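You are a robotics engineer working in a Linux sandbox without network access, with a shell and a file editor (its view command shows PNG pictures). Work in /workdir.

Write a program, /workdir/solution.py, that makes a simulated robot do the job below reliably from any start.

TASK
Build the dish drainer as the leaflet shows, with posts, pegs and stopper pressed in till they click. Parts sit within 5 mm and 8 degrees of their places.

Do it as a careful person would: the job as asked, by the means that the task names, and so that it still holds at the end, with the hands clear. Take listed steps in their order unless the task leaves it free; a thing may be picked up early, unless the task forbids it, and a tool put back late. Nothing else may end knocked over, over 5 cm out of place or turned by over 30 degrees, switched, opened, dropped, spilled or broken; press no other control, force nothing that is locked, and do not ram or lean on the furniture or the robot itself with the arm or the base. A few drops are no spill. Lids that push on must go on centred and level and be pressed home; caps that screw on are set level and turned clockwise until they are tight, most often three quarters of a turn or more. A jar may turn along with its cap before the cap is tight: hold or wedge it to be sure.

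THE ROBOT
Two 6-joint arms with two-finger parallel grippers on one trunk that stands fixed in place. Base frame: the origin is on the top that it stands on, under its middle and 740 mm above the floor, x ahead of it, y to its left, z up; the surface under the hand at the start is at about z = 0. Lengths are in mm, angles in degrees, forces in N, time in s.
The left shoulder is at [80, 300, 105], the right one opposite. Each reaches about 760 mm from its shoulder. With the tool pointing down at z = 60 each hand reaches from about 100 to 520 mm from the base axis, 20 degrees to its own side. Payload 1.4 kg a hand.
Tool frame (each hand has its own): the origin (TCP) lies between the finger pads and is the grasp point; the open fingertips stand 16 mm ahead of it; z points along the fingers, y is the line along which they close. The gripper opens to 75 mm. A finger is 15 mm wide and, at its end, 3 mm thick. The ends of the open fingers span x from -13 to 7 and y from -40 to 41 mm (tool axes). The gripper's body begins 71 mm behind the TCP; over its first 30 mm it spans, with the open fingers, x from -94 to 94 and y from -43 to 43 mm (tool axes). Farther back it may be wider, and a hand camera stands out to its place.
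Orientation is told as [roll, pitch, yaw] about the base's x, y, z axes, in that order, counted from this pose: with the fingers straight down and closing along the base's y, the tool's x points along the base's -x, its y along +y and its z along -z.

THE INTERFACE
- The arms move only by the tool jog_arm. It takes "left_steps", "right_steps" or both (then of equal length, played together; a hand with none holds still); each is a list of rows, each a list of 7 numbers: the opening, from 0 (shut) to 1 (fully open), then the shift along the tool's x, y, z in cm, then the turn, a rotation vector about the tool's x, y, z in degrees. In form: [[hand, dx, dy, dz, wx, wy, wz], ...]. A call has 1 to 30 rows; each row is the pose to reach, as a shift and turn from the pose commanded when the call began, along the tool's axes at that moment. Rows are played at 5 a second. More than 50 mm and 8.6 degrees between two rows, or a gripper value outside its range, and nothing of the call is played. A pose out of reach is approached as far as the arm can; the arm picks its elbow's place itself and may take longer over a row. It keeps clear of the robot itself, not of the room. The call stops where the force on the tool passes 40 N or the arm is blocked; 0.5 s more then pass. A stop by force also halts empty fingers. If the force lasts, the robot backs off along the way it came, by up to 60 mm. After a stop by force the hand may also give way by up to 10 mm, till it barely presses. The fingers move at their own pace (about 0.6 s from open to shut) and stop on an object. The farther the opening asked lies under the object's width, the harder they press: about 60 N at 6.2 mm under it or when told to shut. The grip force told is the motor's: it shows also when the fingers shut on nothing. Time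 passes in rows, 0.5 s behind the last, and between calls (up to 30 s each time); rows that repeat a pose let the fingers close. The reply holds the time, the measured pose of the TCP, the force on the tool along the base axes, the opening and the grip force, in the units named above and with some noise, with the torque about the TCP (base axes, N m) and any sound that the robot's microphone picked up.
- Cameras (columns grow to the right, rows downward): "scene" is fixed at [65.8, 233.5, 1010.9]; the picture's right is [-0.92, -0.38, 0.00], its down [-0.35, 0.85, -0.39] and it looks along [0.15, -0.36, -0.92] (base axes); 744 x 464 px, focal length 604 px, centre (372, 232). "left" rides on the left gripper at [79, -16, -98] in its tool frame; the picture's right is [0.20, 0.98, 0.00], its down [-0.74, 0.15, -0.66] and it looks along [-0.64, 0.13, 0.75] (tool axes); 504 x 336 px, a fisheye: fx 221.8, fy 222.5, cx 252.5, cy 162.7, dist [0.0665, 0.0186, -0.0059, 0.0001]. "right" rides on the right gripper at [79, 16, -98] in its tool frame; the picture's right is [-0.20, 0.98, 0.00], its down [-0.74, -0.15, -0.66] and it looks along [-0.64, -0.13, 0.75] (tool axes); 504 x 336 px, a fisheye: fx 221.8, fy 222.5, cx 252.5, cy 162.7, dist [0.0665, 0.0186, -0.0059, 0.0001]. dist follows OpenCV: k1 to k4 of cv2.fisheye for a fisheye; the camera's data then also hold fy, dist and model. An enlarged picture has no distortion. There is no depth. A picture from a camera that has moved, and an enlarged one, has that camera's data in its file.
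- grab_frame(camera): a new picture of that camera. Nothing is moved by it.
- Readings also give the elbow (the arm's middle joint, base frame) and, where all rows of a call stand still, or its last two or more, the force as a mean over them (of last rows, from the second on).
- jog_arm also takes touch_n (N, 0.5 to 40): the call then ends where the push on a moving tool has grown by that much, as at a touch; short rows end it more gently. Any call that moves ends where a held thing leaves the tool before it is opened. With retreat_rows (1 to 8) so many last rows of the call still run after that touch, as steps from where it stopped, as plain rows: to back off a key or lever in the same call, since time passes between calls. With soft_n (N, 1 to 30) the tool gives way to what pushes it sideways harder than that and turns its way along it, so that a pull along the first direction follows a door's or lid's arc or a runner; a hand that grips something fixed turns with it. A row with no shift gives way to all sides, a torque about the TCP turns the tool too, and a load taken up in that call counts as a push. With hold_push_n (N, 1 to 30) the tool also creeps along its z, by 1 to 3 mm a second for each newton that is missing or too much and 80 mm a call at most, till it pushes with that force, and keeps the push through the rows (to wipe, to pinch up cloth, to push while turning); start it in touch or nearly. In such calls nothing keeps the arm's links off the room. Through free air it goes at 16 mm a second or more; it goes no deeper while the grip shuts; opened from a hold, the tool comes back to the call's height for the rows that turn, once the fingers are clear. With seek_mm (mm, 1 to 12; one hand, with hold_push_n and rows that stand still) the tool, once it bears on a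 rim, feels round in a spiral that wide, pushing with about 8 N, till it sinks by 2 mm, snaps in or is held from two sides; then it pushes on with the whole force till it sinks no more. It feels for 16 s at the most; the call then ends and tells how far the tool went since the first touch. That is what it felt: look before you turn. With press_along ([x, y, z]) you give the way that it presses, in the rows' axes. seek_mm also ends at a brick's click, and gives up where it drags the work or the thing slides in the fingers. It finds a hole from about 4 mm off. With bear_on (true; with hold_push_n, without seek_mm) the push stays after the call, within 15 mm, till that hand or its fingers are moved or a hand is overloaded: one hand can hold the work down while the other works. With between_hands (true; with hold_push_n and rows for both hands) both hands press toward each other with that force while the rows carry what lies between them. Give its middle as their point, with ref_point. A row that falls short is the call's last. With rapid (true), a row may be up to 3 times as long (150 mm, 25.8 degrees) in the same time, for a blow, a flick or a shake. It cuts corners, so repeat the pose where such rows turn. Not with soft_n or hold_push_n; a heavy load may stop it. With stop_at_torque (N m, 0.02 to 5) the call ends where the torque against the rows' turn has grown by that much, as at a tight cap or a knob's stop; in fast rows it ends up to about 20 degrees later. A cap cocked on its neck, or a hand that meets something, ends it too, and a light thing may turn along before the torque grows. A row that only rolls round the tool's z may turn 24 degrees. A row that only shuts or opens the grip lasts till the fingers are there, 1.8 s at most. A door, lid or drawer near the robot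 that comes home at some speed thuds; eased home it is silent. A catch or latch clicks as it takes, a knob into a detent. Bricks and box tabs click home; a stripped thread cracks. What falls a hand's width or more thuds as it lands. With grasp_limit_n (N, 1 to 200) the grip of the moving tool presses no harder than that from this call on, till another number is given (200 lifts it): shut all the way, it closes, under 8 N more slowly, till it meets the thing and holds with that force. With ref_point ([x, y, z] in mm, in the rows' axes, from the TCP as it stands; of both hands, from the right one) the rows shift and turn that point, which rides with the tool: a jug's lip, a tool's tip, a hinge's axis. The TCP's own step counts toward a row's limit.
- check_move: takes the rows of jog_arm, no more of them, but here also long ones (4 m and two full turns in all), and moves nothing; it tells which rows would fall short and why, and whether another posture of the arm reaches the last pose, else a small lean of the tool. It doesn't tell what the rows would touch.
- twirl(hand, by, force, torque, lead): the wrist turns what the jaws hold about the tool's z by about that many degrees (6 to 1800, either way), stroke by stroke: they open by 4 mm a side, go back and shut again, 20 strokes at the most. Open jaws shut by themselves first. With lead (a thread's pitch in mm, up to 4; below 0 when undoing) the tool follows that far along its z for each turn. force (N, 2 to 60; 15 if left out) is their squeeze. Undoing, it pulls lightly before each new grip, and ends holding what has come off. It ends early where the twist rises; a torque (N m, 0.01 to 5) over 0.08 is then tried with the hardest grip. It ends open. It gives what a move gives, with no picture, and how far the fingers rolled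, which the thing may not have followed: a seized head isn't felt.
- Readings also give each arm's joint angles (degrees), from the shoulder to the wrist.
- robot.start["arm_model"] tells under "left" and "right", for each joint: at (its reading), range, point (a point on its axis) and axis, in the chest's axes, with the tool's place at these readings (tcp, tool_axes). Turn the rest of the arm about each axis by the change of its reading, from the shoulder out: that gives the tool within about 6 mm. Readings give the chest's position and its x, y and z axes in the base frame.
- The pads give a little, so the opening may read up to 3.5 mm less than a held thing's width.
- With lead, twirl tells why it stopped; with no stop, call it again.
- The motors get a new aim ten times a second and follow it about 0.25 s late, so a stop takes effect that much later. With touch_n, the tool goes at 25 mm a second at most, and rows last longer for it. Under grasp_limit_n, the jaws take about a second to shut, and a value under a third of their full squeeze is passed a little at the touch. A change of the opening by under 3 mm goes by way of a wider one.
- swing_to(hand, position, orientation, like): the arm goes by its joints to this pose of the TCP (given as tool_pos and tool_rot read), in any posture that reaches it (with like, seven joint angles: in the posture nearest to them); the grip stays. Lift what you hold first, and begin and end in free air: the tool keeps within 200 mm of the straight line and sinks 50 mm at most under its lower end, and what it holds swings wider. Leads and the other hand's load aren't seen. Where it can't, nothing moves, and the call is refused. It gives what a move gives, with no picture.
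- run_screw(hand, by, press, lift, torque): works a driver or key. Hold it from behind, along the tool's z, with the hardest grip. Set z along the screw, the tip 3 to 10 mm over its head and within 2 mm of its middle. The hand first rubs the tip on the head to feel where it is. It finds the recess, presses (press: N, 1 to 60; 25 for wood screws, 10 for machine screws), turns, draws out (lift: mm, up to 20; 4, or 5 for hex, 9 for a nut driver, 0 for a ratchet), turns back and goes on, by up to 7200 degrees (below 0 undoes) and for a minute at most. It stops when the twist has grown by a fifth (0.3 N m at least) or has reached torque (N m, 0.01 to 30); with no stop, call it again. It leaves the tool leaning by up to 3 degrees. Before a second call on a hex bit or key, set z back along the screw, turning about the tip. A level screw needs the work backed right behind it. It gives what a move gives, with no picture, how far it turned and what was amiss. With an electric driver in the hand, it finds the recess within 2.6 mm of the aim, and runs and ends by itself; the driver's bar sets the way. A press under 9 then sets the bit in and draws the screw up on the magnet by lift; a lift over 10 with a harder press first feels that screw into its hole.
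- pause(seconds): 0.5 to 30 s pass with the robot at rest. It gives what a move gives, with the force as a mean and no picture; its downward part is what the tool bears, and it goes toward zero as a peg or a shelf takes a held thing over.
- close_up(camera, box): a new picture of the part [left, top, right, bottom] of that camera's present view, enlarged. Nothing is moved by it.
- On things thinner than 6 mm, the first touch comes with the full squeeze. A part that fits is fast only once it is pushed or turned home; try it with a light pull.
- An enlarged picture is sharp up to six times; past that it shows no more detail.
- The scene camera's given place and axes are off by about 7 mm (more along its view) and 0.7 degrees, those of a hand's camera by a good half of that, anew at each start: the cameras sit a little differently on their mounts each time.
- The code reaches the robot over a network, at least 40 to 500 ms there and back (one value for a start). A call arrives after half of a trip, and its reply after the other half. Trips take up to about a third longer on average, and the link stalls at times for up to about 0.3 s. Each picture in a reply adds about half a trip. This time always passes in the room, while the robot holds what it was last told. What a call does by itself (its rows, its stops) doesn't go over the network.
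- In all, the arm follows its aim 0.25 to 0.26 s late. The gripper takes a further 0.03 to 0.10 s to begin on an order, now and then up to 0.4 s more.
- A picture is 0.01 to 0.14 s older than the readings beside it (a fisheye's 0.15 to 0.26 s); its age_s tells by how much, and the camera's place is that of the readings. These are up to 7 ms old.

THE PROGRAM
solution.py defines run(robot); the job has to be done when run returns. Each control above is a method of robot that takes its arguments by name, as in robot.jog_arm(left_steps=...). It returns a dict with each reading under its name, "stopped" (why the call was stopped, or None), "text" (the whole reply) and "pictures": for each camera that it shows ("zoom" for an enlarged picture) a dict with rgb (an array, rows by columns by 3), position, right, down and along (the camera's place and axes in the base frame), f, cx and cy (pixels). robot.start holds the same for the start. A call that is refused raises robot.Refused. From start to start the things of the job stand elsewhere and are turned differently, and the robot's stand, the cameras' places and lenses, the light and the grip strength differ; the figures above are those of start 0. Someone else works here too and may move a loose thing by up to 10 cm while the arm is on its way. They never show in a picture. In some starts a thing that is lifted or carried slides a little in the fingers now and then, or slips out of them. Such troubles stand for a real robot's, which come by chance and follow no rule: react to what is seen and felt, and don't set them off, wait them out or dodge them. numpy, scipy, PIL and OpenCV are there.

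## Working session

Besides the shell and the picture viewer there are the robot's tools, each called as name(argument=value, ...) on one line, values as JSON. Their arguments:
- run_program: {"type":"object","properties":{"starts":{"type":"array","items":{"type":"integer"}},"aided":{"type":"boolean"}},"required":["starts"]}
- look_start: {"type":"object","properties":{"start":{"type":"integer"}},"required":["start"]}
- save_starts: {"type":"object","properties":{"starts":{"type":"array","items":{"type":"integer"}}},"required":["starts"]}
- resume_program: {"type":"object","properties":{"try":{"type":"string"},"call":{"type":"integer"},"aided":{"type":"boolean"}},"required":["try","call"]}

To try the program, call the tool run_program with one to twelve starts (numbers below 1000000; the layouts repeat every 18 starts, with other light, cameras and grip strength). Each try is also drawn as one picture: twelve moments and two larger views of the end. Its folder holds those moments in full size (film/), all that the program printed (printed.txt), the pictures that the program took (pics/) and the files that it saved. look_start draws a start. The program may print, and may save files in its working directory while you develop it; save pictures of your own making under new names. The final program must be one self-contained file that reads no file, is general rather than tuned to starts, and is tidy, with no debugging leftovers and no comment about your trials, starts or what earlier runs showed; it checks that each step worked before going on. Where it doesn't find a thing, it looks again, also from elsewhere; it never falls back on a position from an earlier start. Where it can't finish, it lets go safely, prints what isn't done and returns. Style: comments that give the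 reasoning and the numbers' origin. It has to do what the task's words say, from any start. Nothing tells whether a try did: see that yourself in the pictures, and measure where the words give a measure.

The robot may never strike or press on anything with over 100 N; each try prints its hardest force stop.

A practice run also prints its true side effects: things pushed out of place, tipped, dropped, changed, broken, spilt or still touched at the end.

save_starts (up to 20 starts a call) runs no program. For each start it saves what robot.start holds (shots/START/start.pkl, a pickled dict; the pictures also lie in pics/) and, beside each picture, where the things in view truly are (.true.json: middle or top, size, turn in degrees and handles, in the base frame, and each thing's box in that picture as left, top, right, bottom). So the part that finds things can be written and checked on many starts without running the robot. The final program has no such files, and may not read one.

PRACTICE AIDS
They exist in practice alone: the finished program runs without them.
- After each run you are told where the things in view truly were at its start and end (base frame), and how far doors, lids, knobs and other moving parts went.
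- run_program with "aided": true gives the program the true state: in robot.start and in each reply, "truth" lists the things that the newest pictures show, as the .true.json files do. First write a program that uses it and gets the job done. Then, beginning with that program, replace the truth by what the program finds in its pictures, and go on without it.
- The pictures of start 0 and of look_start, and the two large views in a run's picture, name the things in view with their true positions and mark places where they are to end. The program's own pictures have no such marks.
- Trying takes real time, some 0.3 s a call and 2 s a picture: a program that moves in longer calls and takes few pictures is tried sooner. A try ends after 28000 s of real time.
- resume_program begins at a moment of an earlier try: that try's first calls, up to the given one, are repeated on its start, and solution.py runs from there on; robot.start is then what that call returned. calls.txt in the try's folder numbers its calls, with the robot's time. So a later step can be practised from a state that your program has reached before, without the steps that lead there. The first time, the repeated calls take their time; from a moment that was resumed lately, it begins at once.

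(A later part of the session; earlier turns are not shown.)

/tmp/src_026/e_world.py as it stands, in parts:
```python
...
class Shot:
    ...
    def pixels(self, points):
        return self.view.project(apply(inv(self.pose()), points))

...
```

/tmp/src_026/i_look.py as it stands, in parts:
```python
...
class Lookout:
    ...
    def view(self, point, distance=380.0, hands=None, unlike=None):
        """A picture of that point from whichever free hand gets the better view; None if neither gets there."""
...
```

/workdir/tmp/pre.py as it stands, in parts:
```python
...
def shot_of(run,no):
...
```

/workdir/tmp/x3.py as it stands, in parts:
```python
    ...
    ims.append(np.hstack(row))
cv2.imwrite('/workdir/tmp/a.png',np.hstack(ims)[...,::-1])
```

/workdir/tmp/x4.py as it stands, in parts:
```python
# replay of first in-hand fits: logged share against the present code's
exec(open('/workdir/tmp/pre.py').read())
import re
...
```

```bash
cd /workdir && ls runs/026_start57/st | head -60 | tr '\n' ' '; echo; grep -n -E "stopper|TROUBLE|LOST|look at" runs/026_start57/log.txt | head -80 | cut -c1-220; cat runs/026_start57/printed.txt | head -20; ls runs/026_start57
```

```text
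fit0008.jpg fit0010.jpg fit0012.jpg fit0014.jpg fit0015.jpg fit0019.jpg fit0024.jpg fit0031.jpg fit0033.jpg fit0034.jpg fit0037.jpg fit0044.jpg fit0046.jpg fit0051.jpg fit0052.jpg fit0055.jpg fit0061.jpg fit0063.jpg fit0065.jpg fit0067.jpg fit0069.jpg fit0074.jpg fit0075.jpg fit0078.jpg fit0084.jpg fit0086.jpg fit0091.jpg fit0092.jpg fit0095.jpg fit0102.jpg fit0104.jpg fit0109.jpg fit0110.jpg fit0113.jpg fit0119.jpg fit0121.jpg fit0123.jpg fit0128.jpg fit0129.jpg fit0132.jpg fit0138.jpg fit0140.jpg fit0145.jpg fit0146.jpg fit0150.jpg fit0156.jpg fit0158.jpg fit0163.jpg fit0166.jpg fit0172.jpg fit0174.jpg fit0180.jpg fit0184.jpg fit0189.jpg fit0191.jpg fit0196.jpg fit0199.jpg fit0205.jpg fit0207.jpg fit0209.jpg 
38:[8 49]   try stopper [ 328.44 -673.88    0.  ] -> [ 323.43 -665.69   -1.9 ] 0 0.44 8
39:[8 50]   try stopper [ 201.25 -152.87    0.  ] -> [ 203.34 -152.79    0.16] 0 0.78 14
40:[8 51]   try stopper [ 283.79 -665.71    0.  ] -> [ 285.03 -660.88   -0.62] 0 0.44 8
41:[8 52]  look at [ 209.79 -362.01    5.76] ['long rail', 'long rail']
49:[10 67]   see left stopper 0.0 0 [0. 0. 0. 0. 0. 0.] [ 209.53 -144.52    0.  ] False
56:[12 86]   see left stopper 0.71 15 [-0.77  0.41 -0.01  0.   -0.01 -0.04] [ 207.47 -144.1    -0.  ] True
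64:[14 94]   see right stopper 0.9 19 [ 0.21 -0.15 -0.07 -0.01  0.01 -0.01] [ 212.66 -143.17   -0.02] True
65:[15 98] PLAN stopper right 0.0 [ 0.  0. 38.] [ 0.17  0.   -0.98] [ 212.66 -143.17   -0.02] [ 0. -0.  1.] 18 
72:[19 115]   see right stopper 0.0 0 [0. 0. 0. 0. 0. 0.] [ 217.97 -147.13   -0.04] False
73:[19 116] TROUBLE not where it was: stopper
88:[31 146]   lead stopper [ 195.94 -168.02   -2.38] [-0.14 -0.17  0.98] 0.85 [(0.68, 19)] True (np.float64(0.5815789473684211), np.False_)
89:[31 146]   lead stopper [ 190.83 -171.02   38.  ] [ 0. -0. -1.] 1.0 [(0.76, 17)] True (np.float64(0.7647058823529411), np.False_)
90:[31 146]   lead stopper [ 190.86 -170.99   38.  ] [-0.  0. -1.] 1.0 [(0.76, 17)] True (np.float64(0.7647058823529411), np.False_)
91:[31 147]   lead stopper [ 192.14 -171.38    0.  ] [0. 0. 1.] 1.0 [(0.68, 19)] True (np.float64(0.6842105263157895), np.False_)
92:[31 147]   lead stopper [ 188.71 -170.23   14.65] [ 0.01 -0.02  1.  ] 0.85 [(0.74, 19)] False False
93:[31 147]   lead stopper [ 187.93 -170.14   52.  ] [-0. -0. -1.] 0.85 [(0.76, 17)] False False
94:[31 147]  look at [ 190.83 -171.02   20.51] ['stopper']
105:[33 161]   lead stopper [ 191.03 -170.81   38.  ] [ 0. -0. -1.] 1.0 [(0.86, 28), (0.68, 19)] True (np.float64(0.9206766917293233), True)
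106:[33 161]   lead stopper [ 191.03 -170.79   38.  ] [-0.  0. -1.] 1.0 [(0.89, 28), (0.68, 19)] True (np.float64(0.9385338345864662), True)
107:[33 161]   lead stopper [ 192.46 -170.26    0.  ] [0. 0. 1.] 1.0 [(0.36, 28), (0.89, 18)] True (np.float64(0.623015873015873), np.False_)
108:[33 161]   lead stopper [ 191.07 -170.81   38.  ] [-0.  0. -1.] 1.0 [(0.9, 30), (0.68, 19)] True (np.float64(0.9421052631578948), True)
109:[33 161]   lead stopper [ 191.05 -170.79   38.  ] [ 0. -0. -1.] 1.0 [(0.93, 29), (0.68, 19)] True (np.float64(0.9576225045372051), True)
110:[33 161]   lead stopper [ 191.7  -170.16   37.54] [-0.02 -0.01 -1.  ] 0.85 [(0.93, 28), (0.68, 19)] True (np.float64(0.8354323308270677), True)
111:[33 161]   lead stopper [ 191.71 -170.2    37.48] [-0.02 -0.01 -1.  ] 0.85 [(0.93, 28), (0.72, 18)] True (np.float64(0.8515873015873016), True)
112:[33 161]   lead stopper [ 179.69 -197.67   13.61] [ 0.38  0.91 -0.18] 1.0 [(0.76, 25), (0.32, 19)] True (np.float64(0.5378947368421052), np.False_)
113:[33 162]   lead stopper [ 186.16 -183.19   26.63] [ 0.38  0.92 -0.06] 0.85 [(0.73, 26), (0.26, 19)] False False
114:[33 162] TROUBLE no way to take the stopper
116:[33 162] MARK done 0 stopper
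520:[272 1023]   see left stopper 0.86 18 [-0.71 -1.11  0.33  0.2   0.06  0.03] [ 191.05 -171.92   37.72] True
678:[363 1307]   see right stopper 0.8 33 [-0.09 -0.07 -0.73 -0.33  0.14  0.02] [ 190.83 -172.37   38.18] True
720:[387 1387]   see right stopper 0.92 33 [-0.52 -0.4   0.23 -0.05  0.06  0.  ] [ 191.07 -172.69   38.05] True
768:[409 1467] TROUBLE no way to take the stopper
770:[409 1467] MARK done 0 stopper
stopper: not where it was: stopper
stopper: no way to take the stopper
stopper: no way to take the stopper
Not mounted: stopper
calls.txt
film
film.png
log.txt
pics
printed.txt
rec.pkl
solution.py
st
```

```bash
cd /workdir && cat src/g_plan.py
```

```text
# ---------------------------------------------------------------- planning

FAR = 40.0    # gaps wider than this don't matter
HOVER = 14.0  # a part arrives this far above its hole
# A rail is let go a little above its seat, since the fingertips reach almost to its underside.
EARLY = {'long rail': 1.0, 'short rail': 4.5}


def solid_gaps(balls, solids):
    gaps = np.full(len(balls), FAR)
    for T, half, r in solids:
        d = np.abs((balls[:, :3] - T[:3, 3]) @ T[:3, :3]) - half
        gaps = np.minimum(gaps, np.linalg.norm(np.maximum(d, 0), axis=1) + np.minimum(d.max(1), 0) - r - balls[:, 3])
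    return gaps


def placed(kind, T):
    return [(T @ S, half, r) for S, half, r in SOLIDS[kind]]


def hidden(world, point, eyes, but):
    """Which of these cameras have a known thing in their line of sight to the point."""
    line = (point + unit(eyes - point)[:, None] * np.arange(15, 150, 5)[:, None]).reshape(-1, 3)
    solids = [solid for t in world.known() if t is not but and gap(t.pose(), pose(point))[0] < 200
              for solid in placed(t.kind, t.pose())]
    return solid_gaps(np.c_[line, np.zeros(len(line))], solids).reshape(len(eyes), -1).min(1) < 4


class Room:
    """All that one arm has to keep clear of, as groups of solids."""

    def __init__(self, world, arm, but=(), other_arm=True):
        self.arm = arm
        things = [t for t in world.known() if t not in but and t.parent is not arm]
        other = world.other(arm)
        groups = [placed(t.kind, t.pose()) for t in things]
        groups += [MAST, FEET[other.name]]
        if other_arm:
            groups.append([slab(b[:3], [b[3] + 15] * 3, b[3] + 15) for b in other.bulk(other.true_angles(), False)])
        else:  # wherever it is sent, its upper arm stands about here
            groups.append([rod(other.base + [0, 0, 100], other.base + [0, 0, 400], 125)])
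        if world.jars:  # the jars, and beyond them the rest of that kit with its leaflet
            edge = min(jar[1] for jar in world.jars)
            groups += [placed('jar', flat(x, y)) for x, y, _ in world.jars]
            groups.append([slab((420, edge + 330, 0), (280, 300, 140)), slab((640, edge + 300, 0), (110, 300, 270))])
        if not world.leaflet.known:  # its foot is nowhere nearer than 480
            groups += [placed('leaflet', flat(480, y)) for y in (-400, 0, 400)]
        a, b = world.wall or np.array([(0, -440, 0), (1, -440, 0)])  # if unseen, as near as the arm's foot allows
        groups.append([slab(a - (0, 95, 0), (900, 100, 2000), 0, rz(math.degrees(math.atan2(*(b - a)[1::-1]))))])
        groups.append([slab((780, 0, 0), (100, 2000, 2000))])  # the back wall, nowhere nearer than 680
        self.groups = groups
        self.bounds = []
        for solids in groups:
            reach = np.array([[T[:3, 3] + s * (np.abs(T[:3, :3]) @ half + r) for s in (-1, 1)] for T, half, r in solids])
            self.bounds.append((reach[:, 0].min(0) - FAR, reach[:, 1].max(0) + FAR))

    def gaps(self, q, opening, load=None):
        """For each posture: the gap to each group, to the arm's own foot and upper arm, and to the table."""
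        hand, limbs = self.arm.balls(q, opening)
        frames = links(self.arm.base, q)
        if load is not None:
            hand = np.concatenate([hand, carried(frames[6], load)], 1)
        balls = np.concatenate([hand, limbs], 1).reshape(-1, 4)
        low, high = (balls[:, :3] - balls[:, 3:]).T, (balls[:, :3] + balls[:, 3:]).T
        columns = []
        for solids, (lo, hi) in zip(self.groups, self.bounds):
            near = np.flatnonzero((low[2] < hi[2]) & (high[0] > lo[0]) & (low[0] < hi[0]) & (high[1] > lo[1]) & (low[1] < hi[1]))
            gaps = np.full(len(balls), FAR)
            if len(near):
                gaps[near] = solid_gaps(balls[near], solids)
            columns.append(gaps.reshape(len(q), -1).min(1))
        columns.append(solid_gaps(hand.reshape(-1, 4), FEET[self.arm.name]).reshape(len(q), -1).min(1))
        up = (hand[..., :3] - frames[1][:, None, :3, 3]) @ frames[1][:, :3, :3]
        up[..., 2] -= np.clip(up[..., 2], 0, UPPER)
        columns.append((np.linalg.norm(up, axis=-1) - hand[..., 3] - 51).min(1))  # with the margin that the robot keeps
        # Fingertips may graze the table; the big parts stay well above it.
        columns.append((balls[:, 2] - balls[:, 3] + np.where(balls[:, 3] < 15, 1.5, -6)).reshape(len(q), -1).min(1))
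        return np.minimum(np.stack(columns, 1), FAR)

    def leeway(self, q):
        return leeway(q - self.arm.belief.x[self.arm.own[:6]])

    def way_up(self, q, height, opening):
        """Postures that raise the hand by that height: plumb, by the shoulder or by the elbow, whichever keeps clearest."""
        base, rises = self.arm.base, np.linspace(0, height, int(height / 15) + 2)[1:]
        ways = [np.array([lifted(base, q, rise, joint) for rise in rises]) for joint in (1, 2)]
        ways.append(angles(base, np.array([raised(links(base, q)[6], rise) for rise in rises])))
        return min(ways, key=lambda way: (np.maximum(20 - self.gaps(way, opening, self.arm.load()), 0) ** 2).sum()
                   + 1e5 * (self.leeway(way).min() < min(self.leeway(q), 3) - 1))

    def detours(self, start, goal):
        """Via points to try: none; up to one level and across; and ever wilder ones by chance."""
        base, rng, tries = self.arm.base, np.random.default_rng(0), [[]]
        ends = [(q, links(base, q)[6]) for q in (start, goal)]
        for level in np.arange(min(T[2, 3] for _, T in ends) + 15, 330, 15):
            rises = [(q, T, level - T[2, 3]) for q, T in ends if level > T[2, 3] + 5]
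            swung = [lifted(base, q, rise) for q, _, rise in rises]
            plumb = [angles(base, raised(T, rise)) for _, T, rise in rises]
            tries += [[a if self.leeway(a) > 3 else b for a, b in zip(plumb, swung)], swung]
        for k in range(400):  # raising the shoulder or the elbow lifts the hand
            size = math.radians(3 + k / 8)
            lifts = [-size * rng.uniform([0, -0.3, -0.5, 0, 0, 0], [0, 1.3, 1.3, 0, 0, 0])
                     + size * rng.normal(size=6) * [0.2, 0, 0, 0.4, 0.3, 0.5] * (k % 2) for _ in range(2)]
            shares = rng.uniform(0, 0.3, 2) * (k % 3 == 0)
            tries.append([start + shares[0] * (goal - start) + lifts[0], goal + shares[1] * (start - goal) + lifts[1]])
        return [np.array([start, *[np.clip(v, JOINT_LOW + 0.1, JOINT_HIGH - 0.1) for v in vias], goal]) for vias in tries]

    def route(self, start, goal, opening, load):
        """A free way from start to goal, as legs of joint angles with the gap at each; None if there is none."""
        base, ends = self.arm.base, np.array([start, goal])
        end_gaps = self.gaps(ends, opening, load).min(1)
        if end_gaps[1] < -4:
            log('  route blocked', np.round(self.gaps(ends, opening, load)[1]))  # dbg
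            return None
        end_points, least = links(base, ends)[6][:, :3, 3], min(end_gaps.min() - 1.5, 6)

        def leg(a, b, step):
            q = np.linspace(a, b, int(sweep(base, a, b) / step) + 2)
            return q, self.gaps(q, opening, load).min(1)

        def lack(q, gaps):
            """The mm missing to a gap of 22. Near an end that is itself tight, it is enough for the gap to grow."""
            away = np.linalg.norm(links(base, q)[6][:, None, :3, 3] - end_points, axis=-1)
            return max((np.minimum((end_gaps + 0.12 * away).min(1) - 1.5, 22) - gaps).max(), 0) + 100 * (gaps.min() < least)

        def effort(stops):
            """What a way's height and winding are worth in such mm. A part is carried low, as it may fall."""
            return links(base, stops)[6][:, 2, 3].max() / (15 if len(load) else 50) + np.abs(np.diff(stops, axis=0)).sum()

        best = np.inf, None
        for cost, stops in sorted([(effort(stops), stops) for stops in self.detours(start, goal)], key=lambda way: way[0]):
            if cost >= best[0]:
                break
            worst = 0.0
            for step in (14, 5):  # coarsely first, which rules most ways out
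                legs = []
                for a, b in zip(stops, stops[1:]):
                    if cost + worst < best[0]:
                        legs.append(leg(a, b, step))
                        worst = max(worst, lack(*legs[-1]))
            if cost + worst < best[0]:
                best = cost + worst, legs
        log('  route', len(best[1]), round(max(lack(*l) for l in best[1]), 1), round(min(g.min() for _, g in best[1]), 1), end_gaps, end_points[:, 2], round(max(links(base, q)[6][:, 2, 3].max() for q, _ in best[1])), len(load) > 0)  # dbg
        return best[1] if min(gaps.min() for _, gaps in best[1]) >= least else None


def sweep(base, a, b):
    """About how far, in mm, the hand's parts travel from posture a to b."""
    T = links(base, np.linspace(a, b, 4))[6]
    shift = np.linalg.norm(np.diff(T[:, :3, 3], axis=0), axis=1).sum()
    return max(shift, 160 * np.abs(b - a).max())


class Grasp:
    """The tool's pose in the part's frame, the part's width there, and how much less it is liked."""

    def __init__(self, kind, G, width, cost, spare=6.0):
        self.kind, self.G, self.width, self.cost = kind, G, width, cost
        self.opening = min(width + 2 * spare, 75.0)

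    def moved(self, G):
        return Grasp(self.kind, G, self.width, self.cost, (self.opening - self.width) / 2)

    @cached_property
    def back(self):
        """How far back along its axis the open hand is clear of the part by more than it may be off."""
        balls = finger_balls(self.opening)
        balls = np.vstack([balls, balls * [1, 0, 1, 1]])
        return next((d for d in range(30, 90, 6)
                     if solid_gaps(carried(self.G @ pose((0, 0, -d)), balls), SOLIDS[self.kind]).min() > 10), 90)

    @cached_property
    def balls(self):
        """The hand, open and shut, in the part's frame. Its big parts get a margin."""
        palm = palm_balls(self.opening, 0) + [0, 0, 0, 10]
        return carried(self.G, np.vstack([finger_balls(self.opening), finger_balls(self.width), palm]))


def rail_grasps(kind, step, leans, width, height, turn):
    """Across a rail that is that wide and high as it lies, with the fingertips 3 mm short of the table."""
    hole, found = TIPS[kind][0, 0], []
    for x in np.linspace(4 - hole, hole - 4, int(2 * hole / step) + 1):
        for lean in leans:
            z = 3 + 16 * math.cos(math.radians(lean)) + 6 * abs(math.sin(math.radians(lean))) - height / 2
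            # Near the middle, an error in the hand's turn counts least; the camera sees 80 mm to its side.
            cost = (lean / 30) ** 2 + (x / 75) ** 2 + 0.7 * soft(x + hole, 70, 100) + abs(turn) / 30
            found.append(Grasp(kind, pose((x, 0, RAIL / 2), rx(turn)) @ tool_pose((0, 0, z), 0, lean), width, cost, 4.0))
    return found


def upright_grasps(kind):
    found = []
    if kind in PLUGGED:
        # Height, width there, and a cost: high grips guide the plug less well and are for tight places.
        spots = {'post': [(44, 16, 0)], 'peg': [(50, 15.7, 0), (68, 15, 0.3), (86, 14.5, 0.8)],
                 'stopper': [(38, 14.4, 0), (42, 14.4, 2), (46, 14.4, 5)]}[kind]
        found = [Grasp(kind, tool_pose((0, 0, height), 0, lean), width, cost + ((lean - 12) / 18) ** 2, 4 if cost > 1 else 6)
                 for height, width, cost in spots for lean in (-20, -10, 0, 5, 10, 20, 28, 35, 42, 50)]
    elif kind == 'hoop':  # across the top bar, about which the hand may also roll
        for y, z, rolls in ((0, 74, (0, 15, -15, 30, -30, 42, -42)), (-30, 69, (0,)), (30, 69, (0,))):
            found += [Grasp(kind, pose((0, y, z), ry(roll)) @ tool_pose((0, 0, 0), 90, lean), 10,
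                            ((lean - 5) / 25) ** 2 + (roll / 25) ** 2 + abs(y) / 30, 4.5)
                      for roll in rolls for lean in (-30, -15, 0, 10, 20, 30, 40)]
    elif kind == 'cup':  # round the whole cup, or pinching one wall
        for yaw, half in ((0, 27), (90, 23)):
            for lean in (-30, -15, 0, 12, 24, 35, 45):
                cost = ((lean - 8) / 25) ** 2
                found.append(Grasp(kind, tool_pose((0, 0, 74), yaw, lean), 2 * half, cost))
                found += [Grasp(kind, flat(0, 0, yaw) @ tool_pose((0, s * (half - 1.5), 79), 0, lean), 2.5, cost + 1.5, 7)
                          for s in (1, -1)]
    else:
        found = rail_grasps(kind, 14, (-30, -15, 0, 12, 24, 35, 45), 18, RAIL, 0)
    return found


def lying_grasps(kind):
    """Grasps for a part that has toppled. The other hand then has to take it over."""
    if kind in RAILS:
        return [g for turn in (90, -90) for g in rail_grasps(kind, 39, (-25, 0, 25), RAIL, 18, turn)]
    # Where on the part, the hand's heading, the width there, and how high that spot lies above the table.
    spots = {'stopper': [((0, 0, 4), 0, 10, 11), ((0, 0, 30), 0, 14.4, 7.5)],
             'post': [((0, 0, z), 0, width, 8) for z, width in ((5, 10), (24, 16), (43, 16), (72, 8.2))],
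             'peg': [((0, 0, z), 0, width, 7.5) for z, width in ((24, 16.7), (55, 15.5), (88, 14.4))],
             'hoop': [((0, y, z), 0, 10, 5.5) for y in (LEG, -LEG) for z in (25, 45)],
             'cup': [((0, 0, z), yaw, width, 20) for z in (18, 50) for yaw, width in ((0, 51), (90, 43))]}[kind]
    found = []
    for at, yaw, width, height in spots:
        for slant in (-30, -15, 0, 15, 30):
            reach = min((height - 1 - 6 * abs(math.sin(math.radians(slant)))) / math.cos(math.radians(slant)), 16)
            found += [Grasp(kind, tool_pose(at, yaw, side * (90 + slant)) @ pose((0, 0, reach - 16)), width,
                            3 + (slant / 25) ** 2, 5) for side in (1, -1)]
    if kind == 'hoop':
        found += [Grasp(kind, pose((0, 0, 75.5), ry(roll)) @ tool_pose((0, 0, 12.5), 90, lean), 10, 3.5, 5)
                  for roll in (90, -90) for lean in (-15, 0, 15)]
    if kind == 'cup':  # upside down
        found += [Grasp(kind, tool_pose((0, 0, 8), yaw, 180 + slant), width, 3 + (slant / 25) ** 2)
                  for yaw, width in ((0, 50), (90, 42)) for slant in (-30, -15, 0, 15, 30)]
    return found


@cache
def grasps(kind):
    return upright_grasps(kind) + lying_grasps(kind)


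def spins(kind, step):
    """The turns after which a part looks the same."""
    return np.array([flat(0, 0, a) for a in np.arange(0, 360, step if kind in PLUGGED else 180)])


def crowding(gaps, ease):
    """A cost for gaps under 10 mm. The last column is the table, which fingertips may come close to."""
    blocked = (gaps.min(1) < 0.5 - ease) | (gaps[:, -1] < -2.5)
    eased = gaps + np.eye(gaps.shape[1])[-1] * 7
    return np.where(blocked, np.inf, 6 * (np.maximum(1 - eased / 10, 0) ** 2).sum(1))


def rate(world, arm, part, T, options, lift, ease=0.0):
    """For each grasp: the cost of handling the part at pose T, and the best of its spins.

    All shapes have a few mm of margin; `ease` gives up that much of it, and some of the joints' leeway.
    """
    turns, bold = spins(part.kind, 7.5 if ease else 15), min(ease, 3)
    room = Room(world, arm, [part], other_arm=False)
    costs = np.full((len(options), len(turns)), np.inf)
    own = placed(part.kind, T)
    for k, grasp in enumerate(options):
        at, balls = T @ turns @ grasp.G, carried(T @ turns, grasp.balls[grasp.balls[:, 3] < 12])
        ok = np.flatnonzero((at[:, 2, 2] < -0.55) & ((balls[..., 2] - balls[..., 3]).min(1) > -1 - bold))
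        if not len(ok):
            continue
        steps = [at @ pose((0, 0, -share * grasp.back)) for share in (0, 0.5, 1)] + [raised(at, lift / 2), raised(at, lift)]
        q = angles(arm.base, np.array(steps))
        room_left = room.leeway(q).min(0)
        ok = ok[room_left[ok] > 4 - bold]
        if not len(ok):
            continue
        cost = 3 * soft(room_left[ok], 18, 4) ** 2 + ((q[0, ok, 4:] / [0.8, 1.6]) ** 2).sum(1)
        empty = q[:3, ok].reshape(-1, 6)
        itself = solid_gaps(arm.balls(empty, grasp.opening)[0].reshape(-1, 4), own).reshape(3, len(ok), -1).min((0, 2))
        gaps = np.vstack([room.gaps(empty, grasp.opening), room.gaps(q[3:, ok].reshape(-1, 6), grasp.width)])
        cost += crowding(gaps.reshape(5, len(ok), -1).min(0), ease)
        if part.kind in PLUGGED:  # the hand's camera should see the plug
            cost += 4 * hidden(world, T[:3, 3] + (0, 0, lift - 5), (steps[-1][ok] @ arm.camera.local)[:, :3, 3], part)
        costs[k, ok] = np.where(itself > 1 - bold, cost, np.inf)
    return costs.min(1), turns[costs.argmin(1)]


def lift_of(part):
    """How far a part has to rise to be clear of its hole, or of what it rests on."""
    return 12 + (DEPTH[part.kind] if part.parent or part.astray else 10)


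def rate_putting(world, arm, part, seat, options, ease=0.0):
    early = EARLY.get(part.kind, 0.0)
    return rate(world, arm, part, raised(world.tray.pose() @ seat, early), options, DEPTH[part.kind] + HOVER - early, ease)


def ball_gap(A, B):
    return (cdist(A[:, :3], B[:, :3]) - A[:, 3:] - B[:, 3]).min()


def sharing(first, second):
    """For each spin of the second grasp: the cost of having both hands on the part."""
    gaps = np.array([ball_gap(first.balls, B) for B in carried(spins(first.kind, 45), second.balls)])
    return np.where(gaps > 1, 10 + 8 * soft(gaps, 14, 0) ** 2, np.inf)


@cache
def sharing_table(kind):
    options = grasps(kind)
    table = np.full((len(options),) * 2, np.inf)
    for i, j in zip(*np.triu_indices(len(options), 1)):
        table[i, j] = table[j, i] = sharing(options[i], options[j]).min()
    return table


def onward(world, arm, part, seat, handovers, ease):
    """For each grasp in this arm: the cost of getting the part into its seat with up to so many handovers."""
    options = grasps(part.kind)
    costs = rate_putting(world, arm, part, seat, options, ease)[0]
    if handovers:
        later = onward(world, world.other(arm), part, seat, handovers - 1, ease)
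        costs = np.minimum(costs, (sharing_table(part.kind) + later).min(1))
    return costs + [grasp.cost for grasp in options]


class Plan:
    """One arm takes a part; `spin` turns the part's frame to the grasp's. In a handover, the giver has a posture too."""

    def __init__(self, cost, part, arm, grasp, spin, giving=None):
        self.cost, self.part, self.arm, self.grasp, self.spin, self.giving = cost, part, arm, grasp, spin, giving
        self.back = grasp.back if giving is None else grasp.back + 25

    def at(self, short=0.0):
        """The tool's pose at the grasp, or that far short of it."""
        return self.part.pose() @ self.spin @ self.grasp.G @ pose((0, 0, -short))

    def opening(self, world):
        """The opening that leaves the fingers as far from the part as from its neighbours, up to 9 mm."""
        if self.giving is not None:
            return self.grasp.opening
        room = Room(world, self.arm, [self.part], other_arm=False)
        q = angles(self.arm.base, np.array([self.at(share * self.back) for share in (0, 0.5, 1)]))
        options = np.minimum(np.linspace(self.grasp.opening, self.grasp.width + 18, 6), 75)
        return float(max(options, key=lambda wide: min((wide - self.grasp.width) / 2, room.gaps(q, wide)[:, :-1].min() - 2)))

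    def pinches_more(self, world):
        """Whether the fingertips would also shut on something beside the part, such as a wall of the tray."""
        half = self.opening(world) / 2
        between = carried(self.at(), [(0, y, 13, 0.5) for y in np.linspace(-half, half, 40)])
        return any(solid_gaps(between, placed(t.kind, t.pose())).min() < 0 for t in world.known() if t is not self.part)


def plan_picking(world, part, seat, handovers, ease, tried):
    """The cheapest way over both arms and all grasps to pick up a part for that seat, or None.

    `tried` counts how often each arm and grasp has been planned for that seat; repeats cost more.
    """
    plans, options = [], grasps(part.kind)
    for arm in world.arms.values():
        total, turns = rate(world, arm, part, part.pose(), options, lift_of(part), ease)
        if np.isfinite(total).any():
            total += onward(world, arm, part, seat, handovers, ease) + [1.5 * tried.count((arm, g)) for g in options]
            plans += [Plan(float(total[k]), part, arm, options[k], turns[k]) for k in np.flatnonzero(np.isfinite(total))]
    return next((plan for plan in sorted(plans, key=lambda plan: plan.cost) if not plan.pinches_more(world)), None)


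def meeting_place(world, giver, held, grasp, spin):
    """A plan for the other arm to take the giver's part with that grasp, somewhere in the air; or None."""
    taker, part, n = world.other(giver), giver.held, 6000
    rng = np.random.default_rng(0)
    T = np.tile(np.eye(4), (n, 1, 1))
    T[:, :3, :3], T[:, :3, 3] = Rotation.random(n, rng).as_matrix(), rng.uniform((220, -120, 150), (380, 120, 300), (n, 3))
    back = pose((0, 0, -grasp.back - 25))
    moves = [(arm, angles(arm.base, np.array([T @ G, T @ G @ back])), Room(world, arm, [part], False))
             for arm, G in ((giver, held.G), (taker, spin @ grasp.G))]
    room_left = np.min([room.leeway(q).min(0) for _, q, room in moves], 0)
    # Low and near the robot, a part that falls does least harm.
    cost = 3 * soft(room_left, 45, 8) ** 2 + T[:, 2, 3] / 150 + T[:, 0, 3] / 150
    for k in np.argsort(np.where(room_left > 8, cost, np.inf))[:min(80, (room_left > 8).sum())]:
        giving, (taking, waiting) = moves[0][1][0, k], moves[1][1][:, k]
        if (all(room.gaps(q[:, k], 60, arm.load()).min() > 25 for arm, q, room in moves)
                and ball_gap(np.vstack(taker.balls(waiting, grasp.opening)), giver.bulk(giving, False)) > 19
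                and ball_gap(taker.balls(taking, grasp.opening)[1], giver.bulk(giving)) > 25
                and ball_gap(giver.balls(giving, held.opening)[1], taker.bulk(taking)) > 25):
            return Plan(float(cost[k]), part, taker, grasp, spin, giving)
    return None


def plan_handover(world, giver, held, seat):
    """How the other arm takes over the giver's part so that it gets nearer to its seat, or None."""
    part = giver.held
    options, turns = grasps(part.kind), spins(part.kind, 45)
    shared = np.array([sharing(held, grasp) for grasp in options])
    for ease in (0.0, 3.0):
        total = shared + onward(world, world.other(giver), part, seat, 1, ease)[:, None]
        for k in np.argsort(total, axis=None)[:min(30, np.isfinite(total).sum())]:
            plan = meeting_place(world, giver, held, options[k // len(turns)], turns[k % len(turns)])
            if plan:
                return plan
    return None


def plan_unloading(world, arm, standing):
    """A tool pose that brings the held part down to just above an empty piece of the table, or None.

    With `standing` the part is upright there; else it comes down as it is held.
    """
    spots = GRID[::10, ::10].reshape(-1, 2)
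    spots = spots[(spots[:, 0] > 110) & (spots[:, 1] < world.left_edge() - 70) & (np.linalg.norm(spots - arm.base[:2], axis=1) < 520)]
    facing = np.array([flat(*p, math.degrees(math.atan2(*(p - arm.base[:2])[::-1]))) for p in spots])
    if standing:
        holds = [flat(0, 0, turn) @ inv(arm.held.relative()) for turn in range(0, 360, 20)]
    else:
        holds = [tool_pose((0, 0, 0), turn, lean) for lean in (0, 20) for turn in range(-90, 91, 30)]
    balls, room, best = np.vstack([arm.load(), finger_balls(arm.opening)]), Room(world, arm, other_arm=False), (-9, None)
    for hold in holds:
        down = carried(hold, balls)
        T = facing @ raised(hold, 1.5 - (down[:, 2] - down[:, 3]).min())
        q = angles(arm.base, np.array([T, raised(T, 50)]))
        ok = np.flatnonzero(room.leeway(q).min(0) > 8)
        if len(ok):
            gaps = room.gaps(q[:, ok].reshape(-1, 6), arm.opening + 14, arm.load()).reshape(2, len(ok), -1).min(0)
            gaps = np.where(gaps[:, -1] > 1, gaps[:, :-1].min(1), 0)
            # Roomy, at a handy reach, and towards the middle, where both arms get at it.
            merit = (gaps - np.abs(spots[ok, 1]) / 100 - np.abs(np.linalg.norm(spots[ok] - arm.base[:2], axis=1) - 340) / 15
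                     - 3 * (q[0, ok, 4:] ** 2).sum(1))
            merit[gaps < 4] = -np.inf
            best = max(best, (merit.max(), T[ok[merit.argmax()]]), key=lambda option: option[0])
    return best[1]


def vantage(world, arm, point, seed, distance, unlike=None):
    """A posture from which the hand's camera has the point in plain view, with its cost; or None.

    It looks past the other arm if that one is at work, and from another side than a camera at `unlike`.
    """
    rng, n = np.random.default_rng(seed), 5000
    other = world.other(arm)
    slant, far = np.radians(rng.uniform(0, 65 if other.held else 50, n)), distance * rng.uniform(0.75, 1.3, n)
    looks = Rotation.from_euler('ZYZ', np.c_[rng.uniform(0, 2 * np.pi, n), np.pi - slant,
                                             rng.uniform(0, 2 * np.pi, n)]).as_matrix()
    C = np.tile(np.eye(4), (n, 1, 1))
    C[:, :3, 3] = point - looks[:, :, 2] * far[:, None]
    C[:, :3, :3] = looks @ rx(-19)  # the clear part of the picture lies 19 degrees above its middle
    T = C @ inv(arm.camera.local)
    q = angles(arm.base, T)
    room = Room(world, arm, other_arm=bool(other.held))
    cost = ((slant / 0.45) ** 2 + ((far / distance - 1) / 0.25) ** 2 + ((q[:, 4:] / [0.7, 2.0]) ** 2).sum(1)
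            + 0.4 * np.abs(q - arm.q).max(1) + 4 * soft(-arm.side * T[:, 1, 3], 0, 150) + rng.uniform(0, 0.5, n))
    if unlike is not None:
        cost += 8 * soft(looks[:, :, 2] @ unit(point - unlike), 0.6, 0.95)
    # At 150 mm the fingers pass over all that may stand unseen on the table.
    ok = np.flatnonzero((room.leeway(q) > 6) & (T[:, 2, 3] > 150) & (T[:, 0, 3] < 480))
    if other.held:
        balls = np.vstack(other.balls(other.true_angles(), other.opening))
        along = np.maximum((point - balls[:, :3]) @ looks[ok, :, 2].T, 0)
        aside = np.sqrt(np.maximum(((point - balls[:, :3]) ** 2).sum(1)[:, None] - along ** 2, 0))
        ok = ok[(aside - balls[:, 3:] > 6 + 0.08 * along).all(0)]
    if unlike is not None and len(ok):
        cost[ok] += 12 * hidden(world, point, C[ok, :3, 3], other.held)
    ok = ok[np.argsort(cost[ok])[:150]]
    if len(ok):
        ok = ok[room.gaps(q[ok], 75).min(1) > 25]
    return (float(cost[ok[0]]), q[ok[0]]) if len(ok) else None


def arm_gap(a, qa, b, qb):
    """The least gap between arm a in each of its postures and arm b in any of its own."""
    return np.array([ball_gap(A, b.bulk(qb).reshape(-1, 4)) for A in a.bulk(qa)])


def parking(world, arm, heading, postures):
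    """A high, drawn-in posture near that heading which leaves the other arm room for its postures."""
    q = np.radians([[h, shoulder, elbow, 92, 0, 0] for h in range(-90, 91, 10) for shoulder, elbow in ((-14, 92), (-45, 90))])
    want = 0.5 * (arm.q[0] + 0.3 * arm.side) if heading is None else math.radians(heading)
    gaps = Room(world, arm, other_arm=False).gaps(q, 75, arm.load()).min(1)
    cost = np.abs(q[:, 0] - want) - 0.3 * q[:, 1] + 10 * soft(gaps, 35, 0) ** 2 + 100 * (gaps < 8)
    return q[(cost + 10 * soft(arm_gap(arm, q, world.other(arm), postures), 120, 0) ** 2).argmin()]
```

```bash
cd /workdir && cat tmp/pre.py | head -60; python3 - <<'E'
import cv2, numpy as np
a=cv2.imread('runs/026_start57/st/fit0031.jpg'); b=cv2.imread('runs/026_start57/st/fit0033.jpg')
print(a.shape,b.shape)
E
ls runs/026_start57/pics | sed -n 1,40p | tr '\n' ' '; sed -n 25,36p runs/026_start57/calls.txt | cut -c1-160
```

```text
import glob
exec(''.join(open(f).read() for f in sorted(glob.glob('/workdir/src/*.py')))+open('/workdir/tmp/dev.py').read())
def truth(i):
    seen={}
    for c in ['scene','left','right']:
        for t in json.load(open(f'/workdir/shots/{i}/pics/000_{c}.true.json'))['things']: seen[(t['name'],tuple(t['centre']))]=t
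    return list(seen.values())
def start(i): return pickle.load(open(f'/workdir/shots/{i}/start.pkl','rb'))
import types
_mod = types.ModuleType('sol'); sys.modules['sol'] = _mod
for _k, _v in list(globals().items()):
    if isinstance(_v, type) and _v.__module__ == __name__: _v.__module__ = 'sol'; setattr(_mod, _k, _v)
class U(pickle.Unpickler):
    def persistent_load(self, k): return None if k == 'robot' else SHAPES[k]
def undump(path): return U(open(path, 'rb')).load()
def shot_of(run,no):
    d=glob.glob('/workdir/runs/%s*'%run)[0]
    w,name,pic,gain,aim=undump(d+'/st/shot%04d.pkl'%no)
    if pic['rgb'].ndim<3: pic['rgb']=cv2.imdecode(pic['rgb'],1)
    w.belief.P=w.belief.P.astype(float)+1e-9*np.eye(len(w.belief.P))*np.diag(w.belief.P)
    if 'jars' in w.__dict__:
        w.jar_rays=w.rays_to(w.__dict__.pop('jars')); y=w.__dict__.pop('wall'); w.wall_rays=w.rays_to([(100,y,0),(500,y,0)]) if y else []
    for t in w.things: t.__dict__.setdefault('given_up',False); t.__dict__.setdefault('home',False); t.__dict__.setdefault('leads',[]); t.__dict__.setdefault('shots',[])
    s=Shot(w,name,pic); 
    if np.abs(aim-np.eye(4)).max()>1e-9:
        fake=types.SimpleNamespace(view=types.SimpleNamespace(gain=gain,given=s.view.given@inv(aim))); s=Shot(w,name,pic,fake)
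    s.no=no
    return w,s
def keep(*a): pass
def show(*a): pass
def mark(*a): pass
def brief(t): return t
(928, 1488, 3) (672, 1008, 3)
000_left.json 000_left.png 000_right.json 000_right.png 000_scene.json 000_scene.png 006_scene.json 006_scene.png 010_scene.json 010_scene.png 013_left.json 013_left.png 016_left.json 016_left.png 019_right.json 019_right.png 020_scene.json 020_scene.png 026_right.json 026_right.png 032_scene.json 032_scene.png 037_scene.json 037_scene.png 041_scene.json 041_scene.png 044_left.json 044_left.png 045_scene.json 045_scene.png 049_right.json 049_right.png 059_right.json 059_right.png 061_right.json 061_right.png 067_right.json 067_right.png 068_scene.json 068_scene.png 25 74.8 s jog_arm
26 77.5 s jog_arm
27 79.8 s jog_arm
28 80.3 s grab_frame
29 85.3 s jog_arm
30 87.9 s jog_arm
31 88.4 s grab_frame
32 98.0 s jog_arm
33 98.4 s grab_frame
34 103.2 s grab_frame
35 105.7 s jog_arm
36 109.5 s jog_arm
```

View /workdir/runs/026_start57/st/fit0033.jpg

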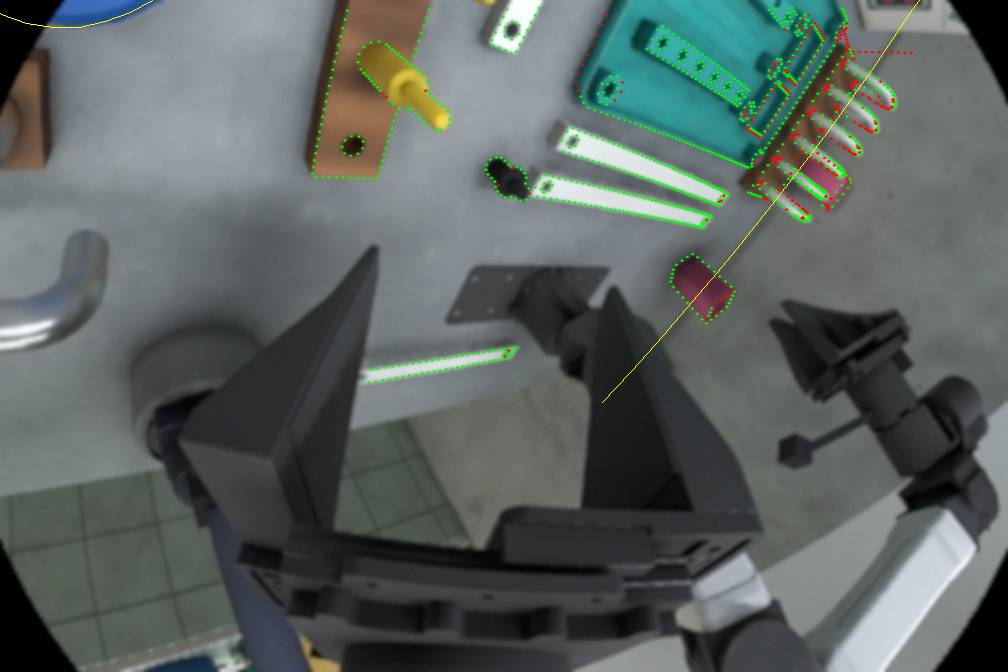

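```bash
cd /workdir && export OMP_NUM_THREADS=1 OPENBLAS_NUM_THREADS=1 && cat > tmp/z1.py <<'E'
exec(open('/workdir/tmp/pre.py').read())
tiles=[]
for no,p in ((14,(212,-143,19)),(31,(191,-171,19)),(33,(191,-171,19)),(272,(191,-171,19)),(363,(191,-171,19)),(387,(191,-171,19))):
    w,s=shot_of('026_start57',no)
    u,v=s.pixels(np.array(p,float))
    img=(np.clip(s.view.img,0,1)**0.6*255).astype(np.uint8)
    c=cv2.getRectSubPix(img,(60,60),(float(u),float(v)))
    c=cv2.resize(c,(360,360),interpolation=cv2.INTER_CUBIC)
    a=s.pixels(np.array([p[0],p[1],0.]))-[u,v]; b=s.pixels(np.array([p[0],p[1],38.]))-[u,v]
    cv2.circle(c,tuple(int(x) for x in a*6+180),3,(255,0,0),-1); cv2.circle(c,tuple(int(x) for x in b*6+180),3,(0,255,0),-1)
    cv2.putText(c,'%d %s'%(no,s.name),(5,20),0,0.6,(255,255,0),1)
    tiles.append(c)
cv2.imwrite('tmp/a.png',np.vstack([np.hstack(tiles[:3]),np.hstack(tiles[3:])])[...,::-1])
E
python3 tmp/z1.py && echo ok
```

```text
ok
```

View /workdir/tmp/a.png

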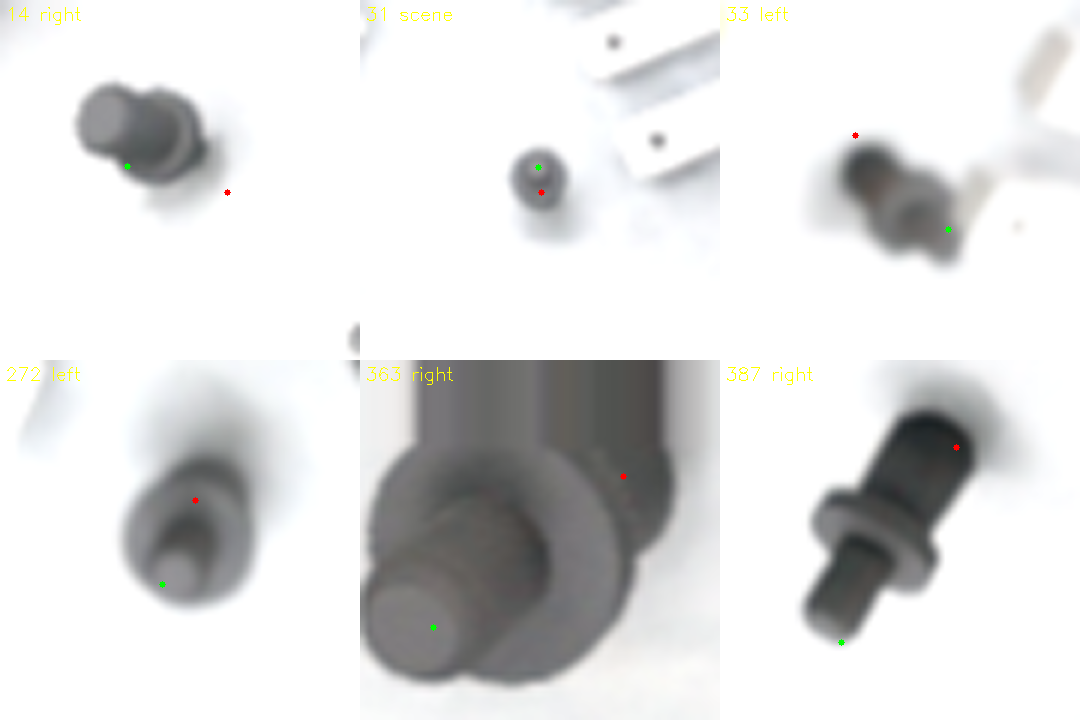

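```bash
cd /workdir && sed -n 60,76p runs/026_start57/log.txt | cut -c1-260; cat tmp/lg.sh; bash tmp/lg.sh 026_start57 15 20 all | cut -c1-300 | head -30
```

```text
[14 94]   see right rack 0.76 134 [ 0.1  -0.02  0.22 -0.04  0.11  0.03] [ 353.47 -588.23    0.06] True
[14 94]   see right long rail 1.0 134 [-0.41 -0.17 -0.23 -0.06 -0.02  0.12] [ 221.1  -352.84   -0.05] True
[14 94]   see right long rail 1.0 112 [-0.23  0.15  0.08 -0.01 -0.01  0.05] [ 185.05 -352.6     0.02] True
[14 94]   see right short rail 0.58 28 [-0.02  0.29  0.99  0.1  -0.05  0.01] [ -10.42 -203.19    0.13] True
[14 94]   see right stopper 0.9 19 [ 0.21 -0.15 -0.07 -0.01  0.01 -0.01] [ 212.66 -143.17   -0.02] True
[15 98] PLAN stopper right 0.0 [ 0.  0. 38.] [ 0.17  0.   -0.98] [ 212.66 -143.17   -0.02] [ 0. -0.  1.] 18 
[16 101]  near 4.4 20.1
[16 101]   route 1 0 30.5 [30.48 40.  ] [208.25 264.55] 265 False
[17 104]   route 1 0 19.6 [40.   20.15] [189.8   67.52] 190 False
[18 110]    lag [ 0.15 -0.45 -0.01 -0.02  0.11  0.14] [ 1.  1.  1. -1.  1. -1.] band [0.03 0.19 0.19 0.4  0.49 0.49] bias [-0.19 -0.02 -0.11  0.01 -0.2  -0.2 ] [-0.8 -1.3  0.8]
[19 114]   see right tray 0.85 266 [10.55 -1.27 -2.56 -0.38  0.55 -0.02] [ 365.09 -346.79   -0.05] True
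[19 115]   see right long rail 1.0 62 [-0.26 -0.02 -0.15  0.01  0.01  0.02] [ 228.38 -356.94   -0.14] True
[19 115]   see right stopper 0.0 0 [0. 0. 0. 0. 0. 0.] [ 217.97 -147.13   -0.04] False
[19 116] TROUBLE not where it was: stopper
[19 116] MARK trouble
[25 128]   route 1 0 40.0 [40. 40.] [269.21 264.55] 269 False
[26 131]   route 1 0 39.6 [39.64 40.  ] [191.63 169.62] 192 False
#!/bin/bash
# lg.sh RUN|RUN_startK FROM TO [see|all]
f=$(ls -d /workdir/runs/$1* | head -1)/log.txt
awk -v a=${2:-0} -v b=${3:-99999} '{n=substr($1,2)+0; if($1 !~ /^\[/ || (n>=a && n<=b)) print}' $f | if [ -z "$4" ]; then grep -v -e '   lag' -e '  try' -e '  route [0-9]' -e 'text {' -e '  see'; elif [ "$4" = see ]; then grep -v -e '   lag' -e '  try' -e '  route [0-9]'; else cat; fi | cut -c1-230
[15 98] PLAN stopper right 0.0 [ 0.  0. 38.] [ 0.17  0.   -0.98] [ 212.66 -143.17   -0.02] [ 0. -0.  1.] 18 
[16 101]  near 4.4 20.1
[16 101]   route 1 0 30.5 [30.48 40.  ] [208.25 264.55] 265 False
[17 104]   route 1 0 19.6 [40.   20.15] [189.8   67.52] 190 False
[18 110]    lag [ 0.15 -0.45 -0.01 -0.02  0.11  0.14] [ 1.  1.  1. -1.  1. -1.] band [0.03 0.19 0.19 0.4  0.49 0.49] bias [-0.19 -0.02 -0.11  0.01 -0.2  -0.2 ] [-0.8 -1.3  0.8]
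[19 114]   see right tray 0.85 266 [10.55 -1.27 -2.56 -0.38  0.55 -0.02] [ 365.09 -346.79   -0.05] True
[19 115]   see right long rail 1.0 62 [-0.26 -0.02 -0.15  0.01  0.01  0.02] [ 228.38 -356.94   -0.14] True
[19 115]   see right stopper 0.0 0 [0. 0. 0. 0. 0. 0.] [ 217.97 -147.13   -0.04] False
[19 116] TROUBLE not where it was: stopper
[19 116] MARK trouble
```

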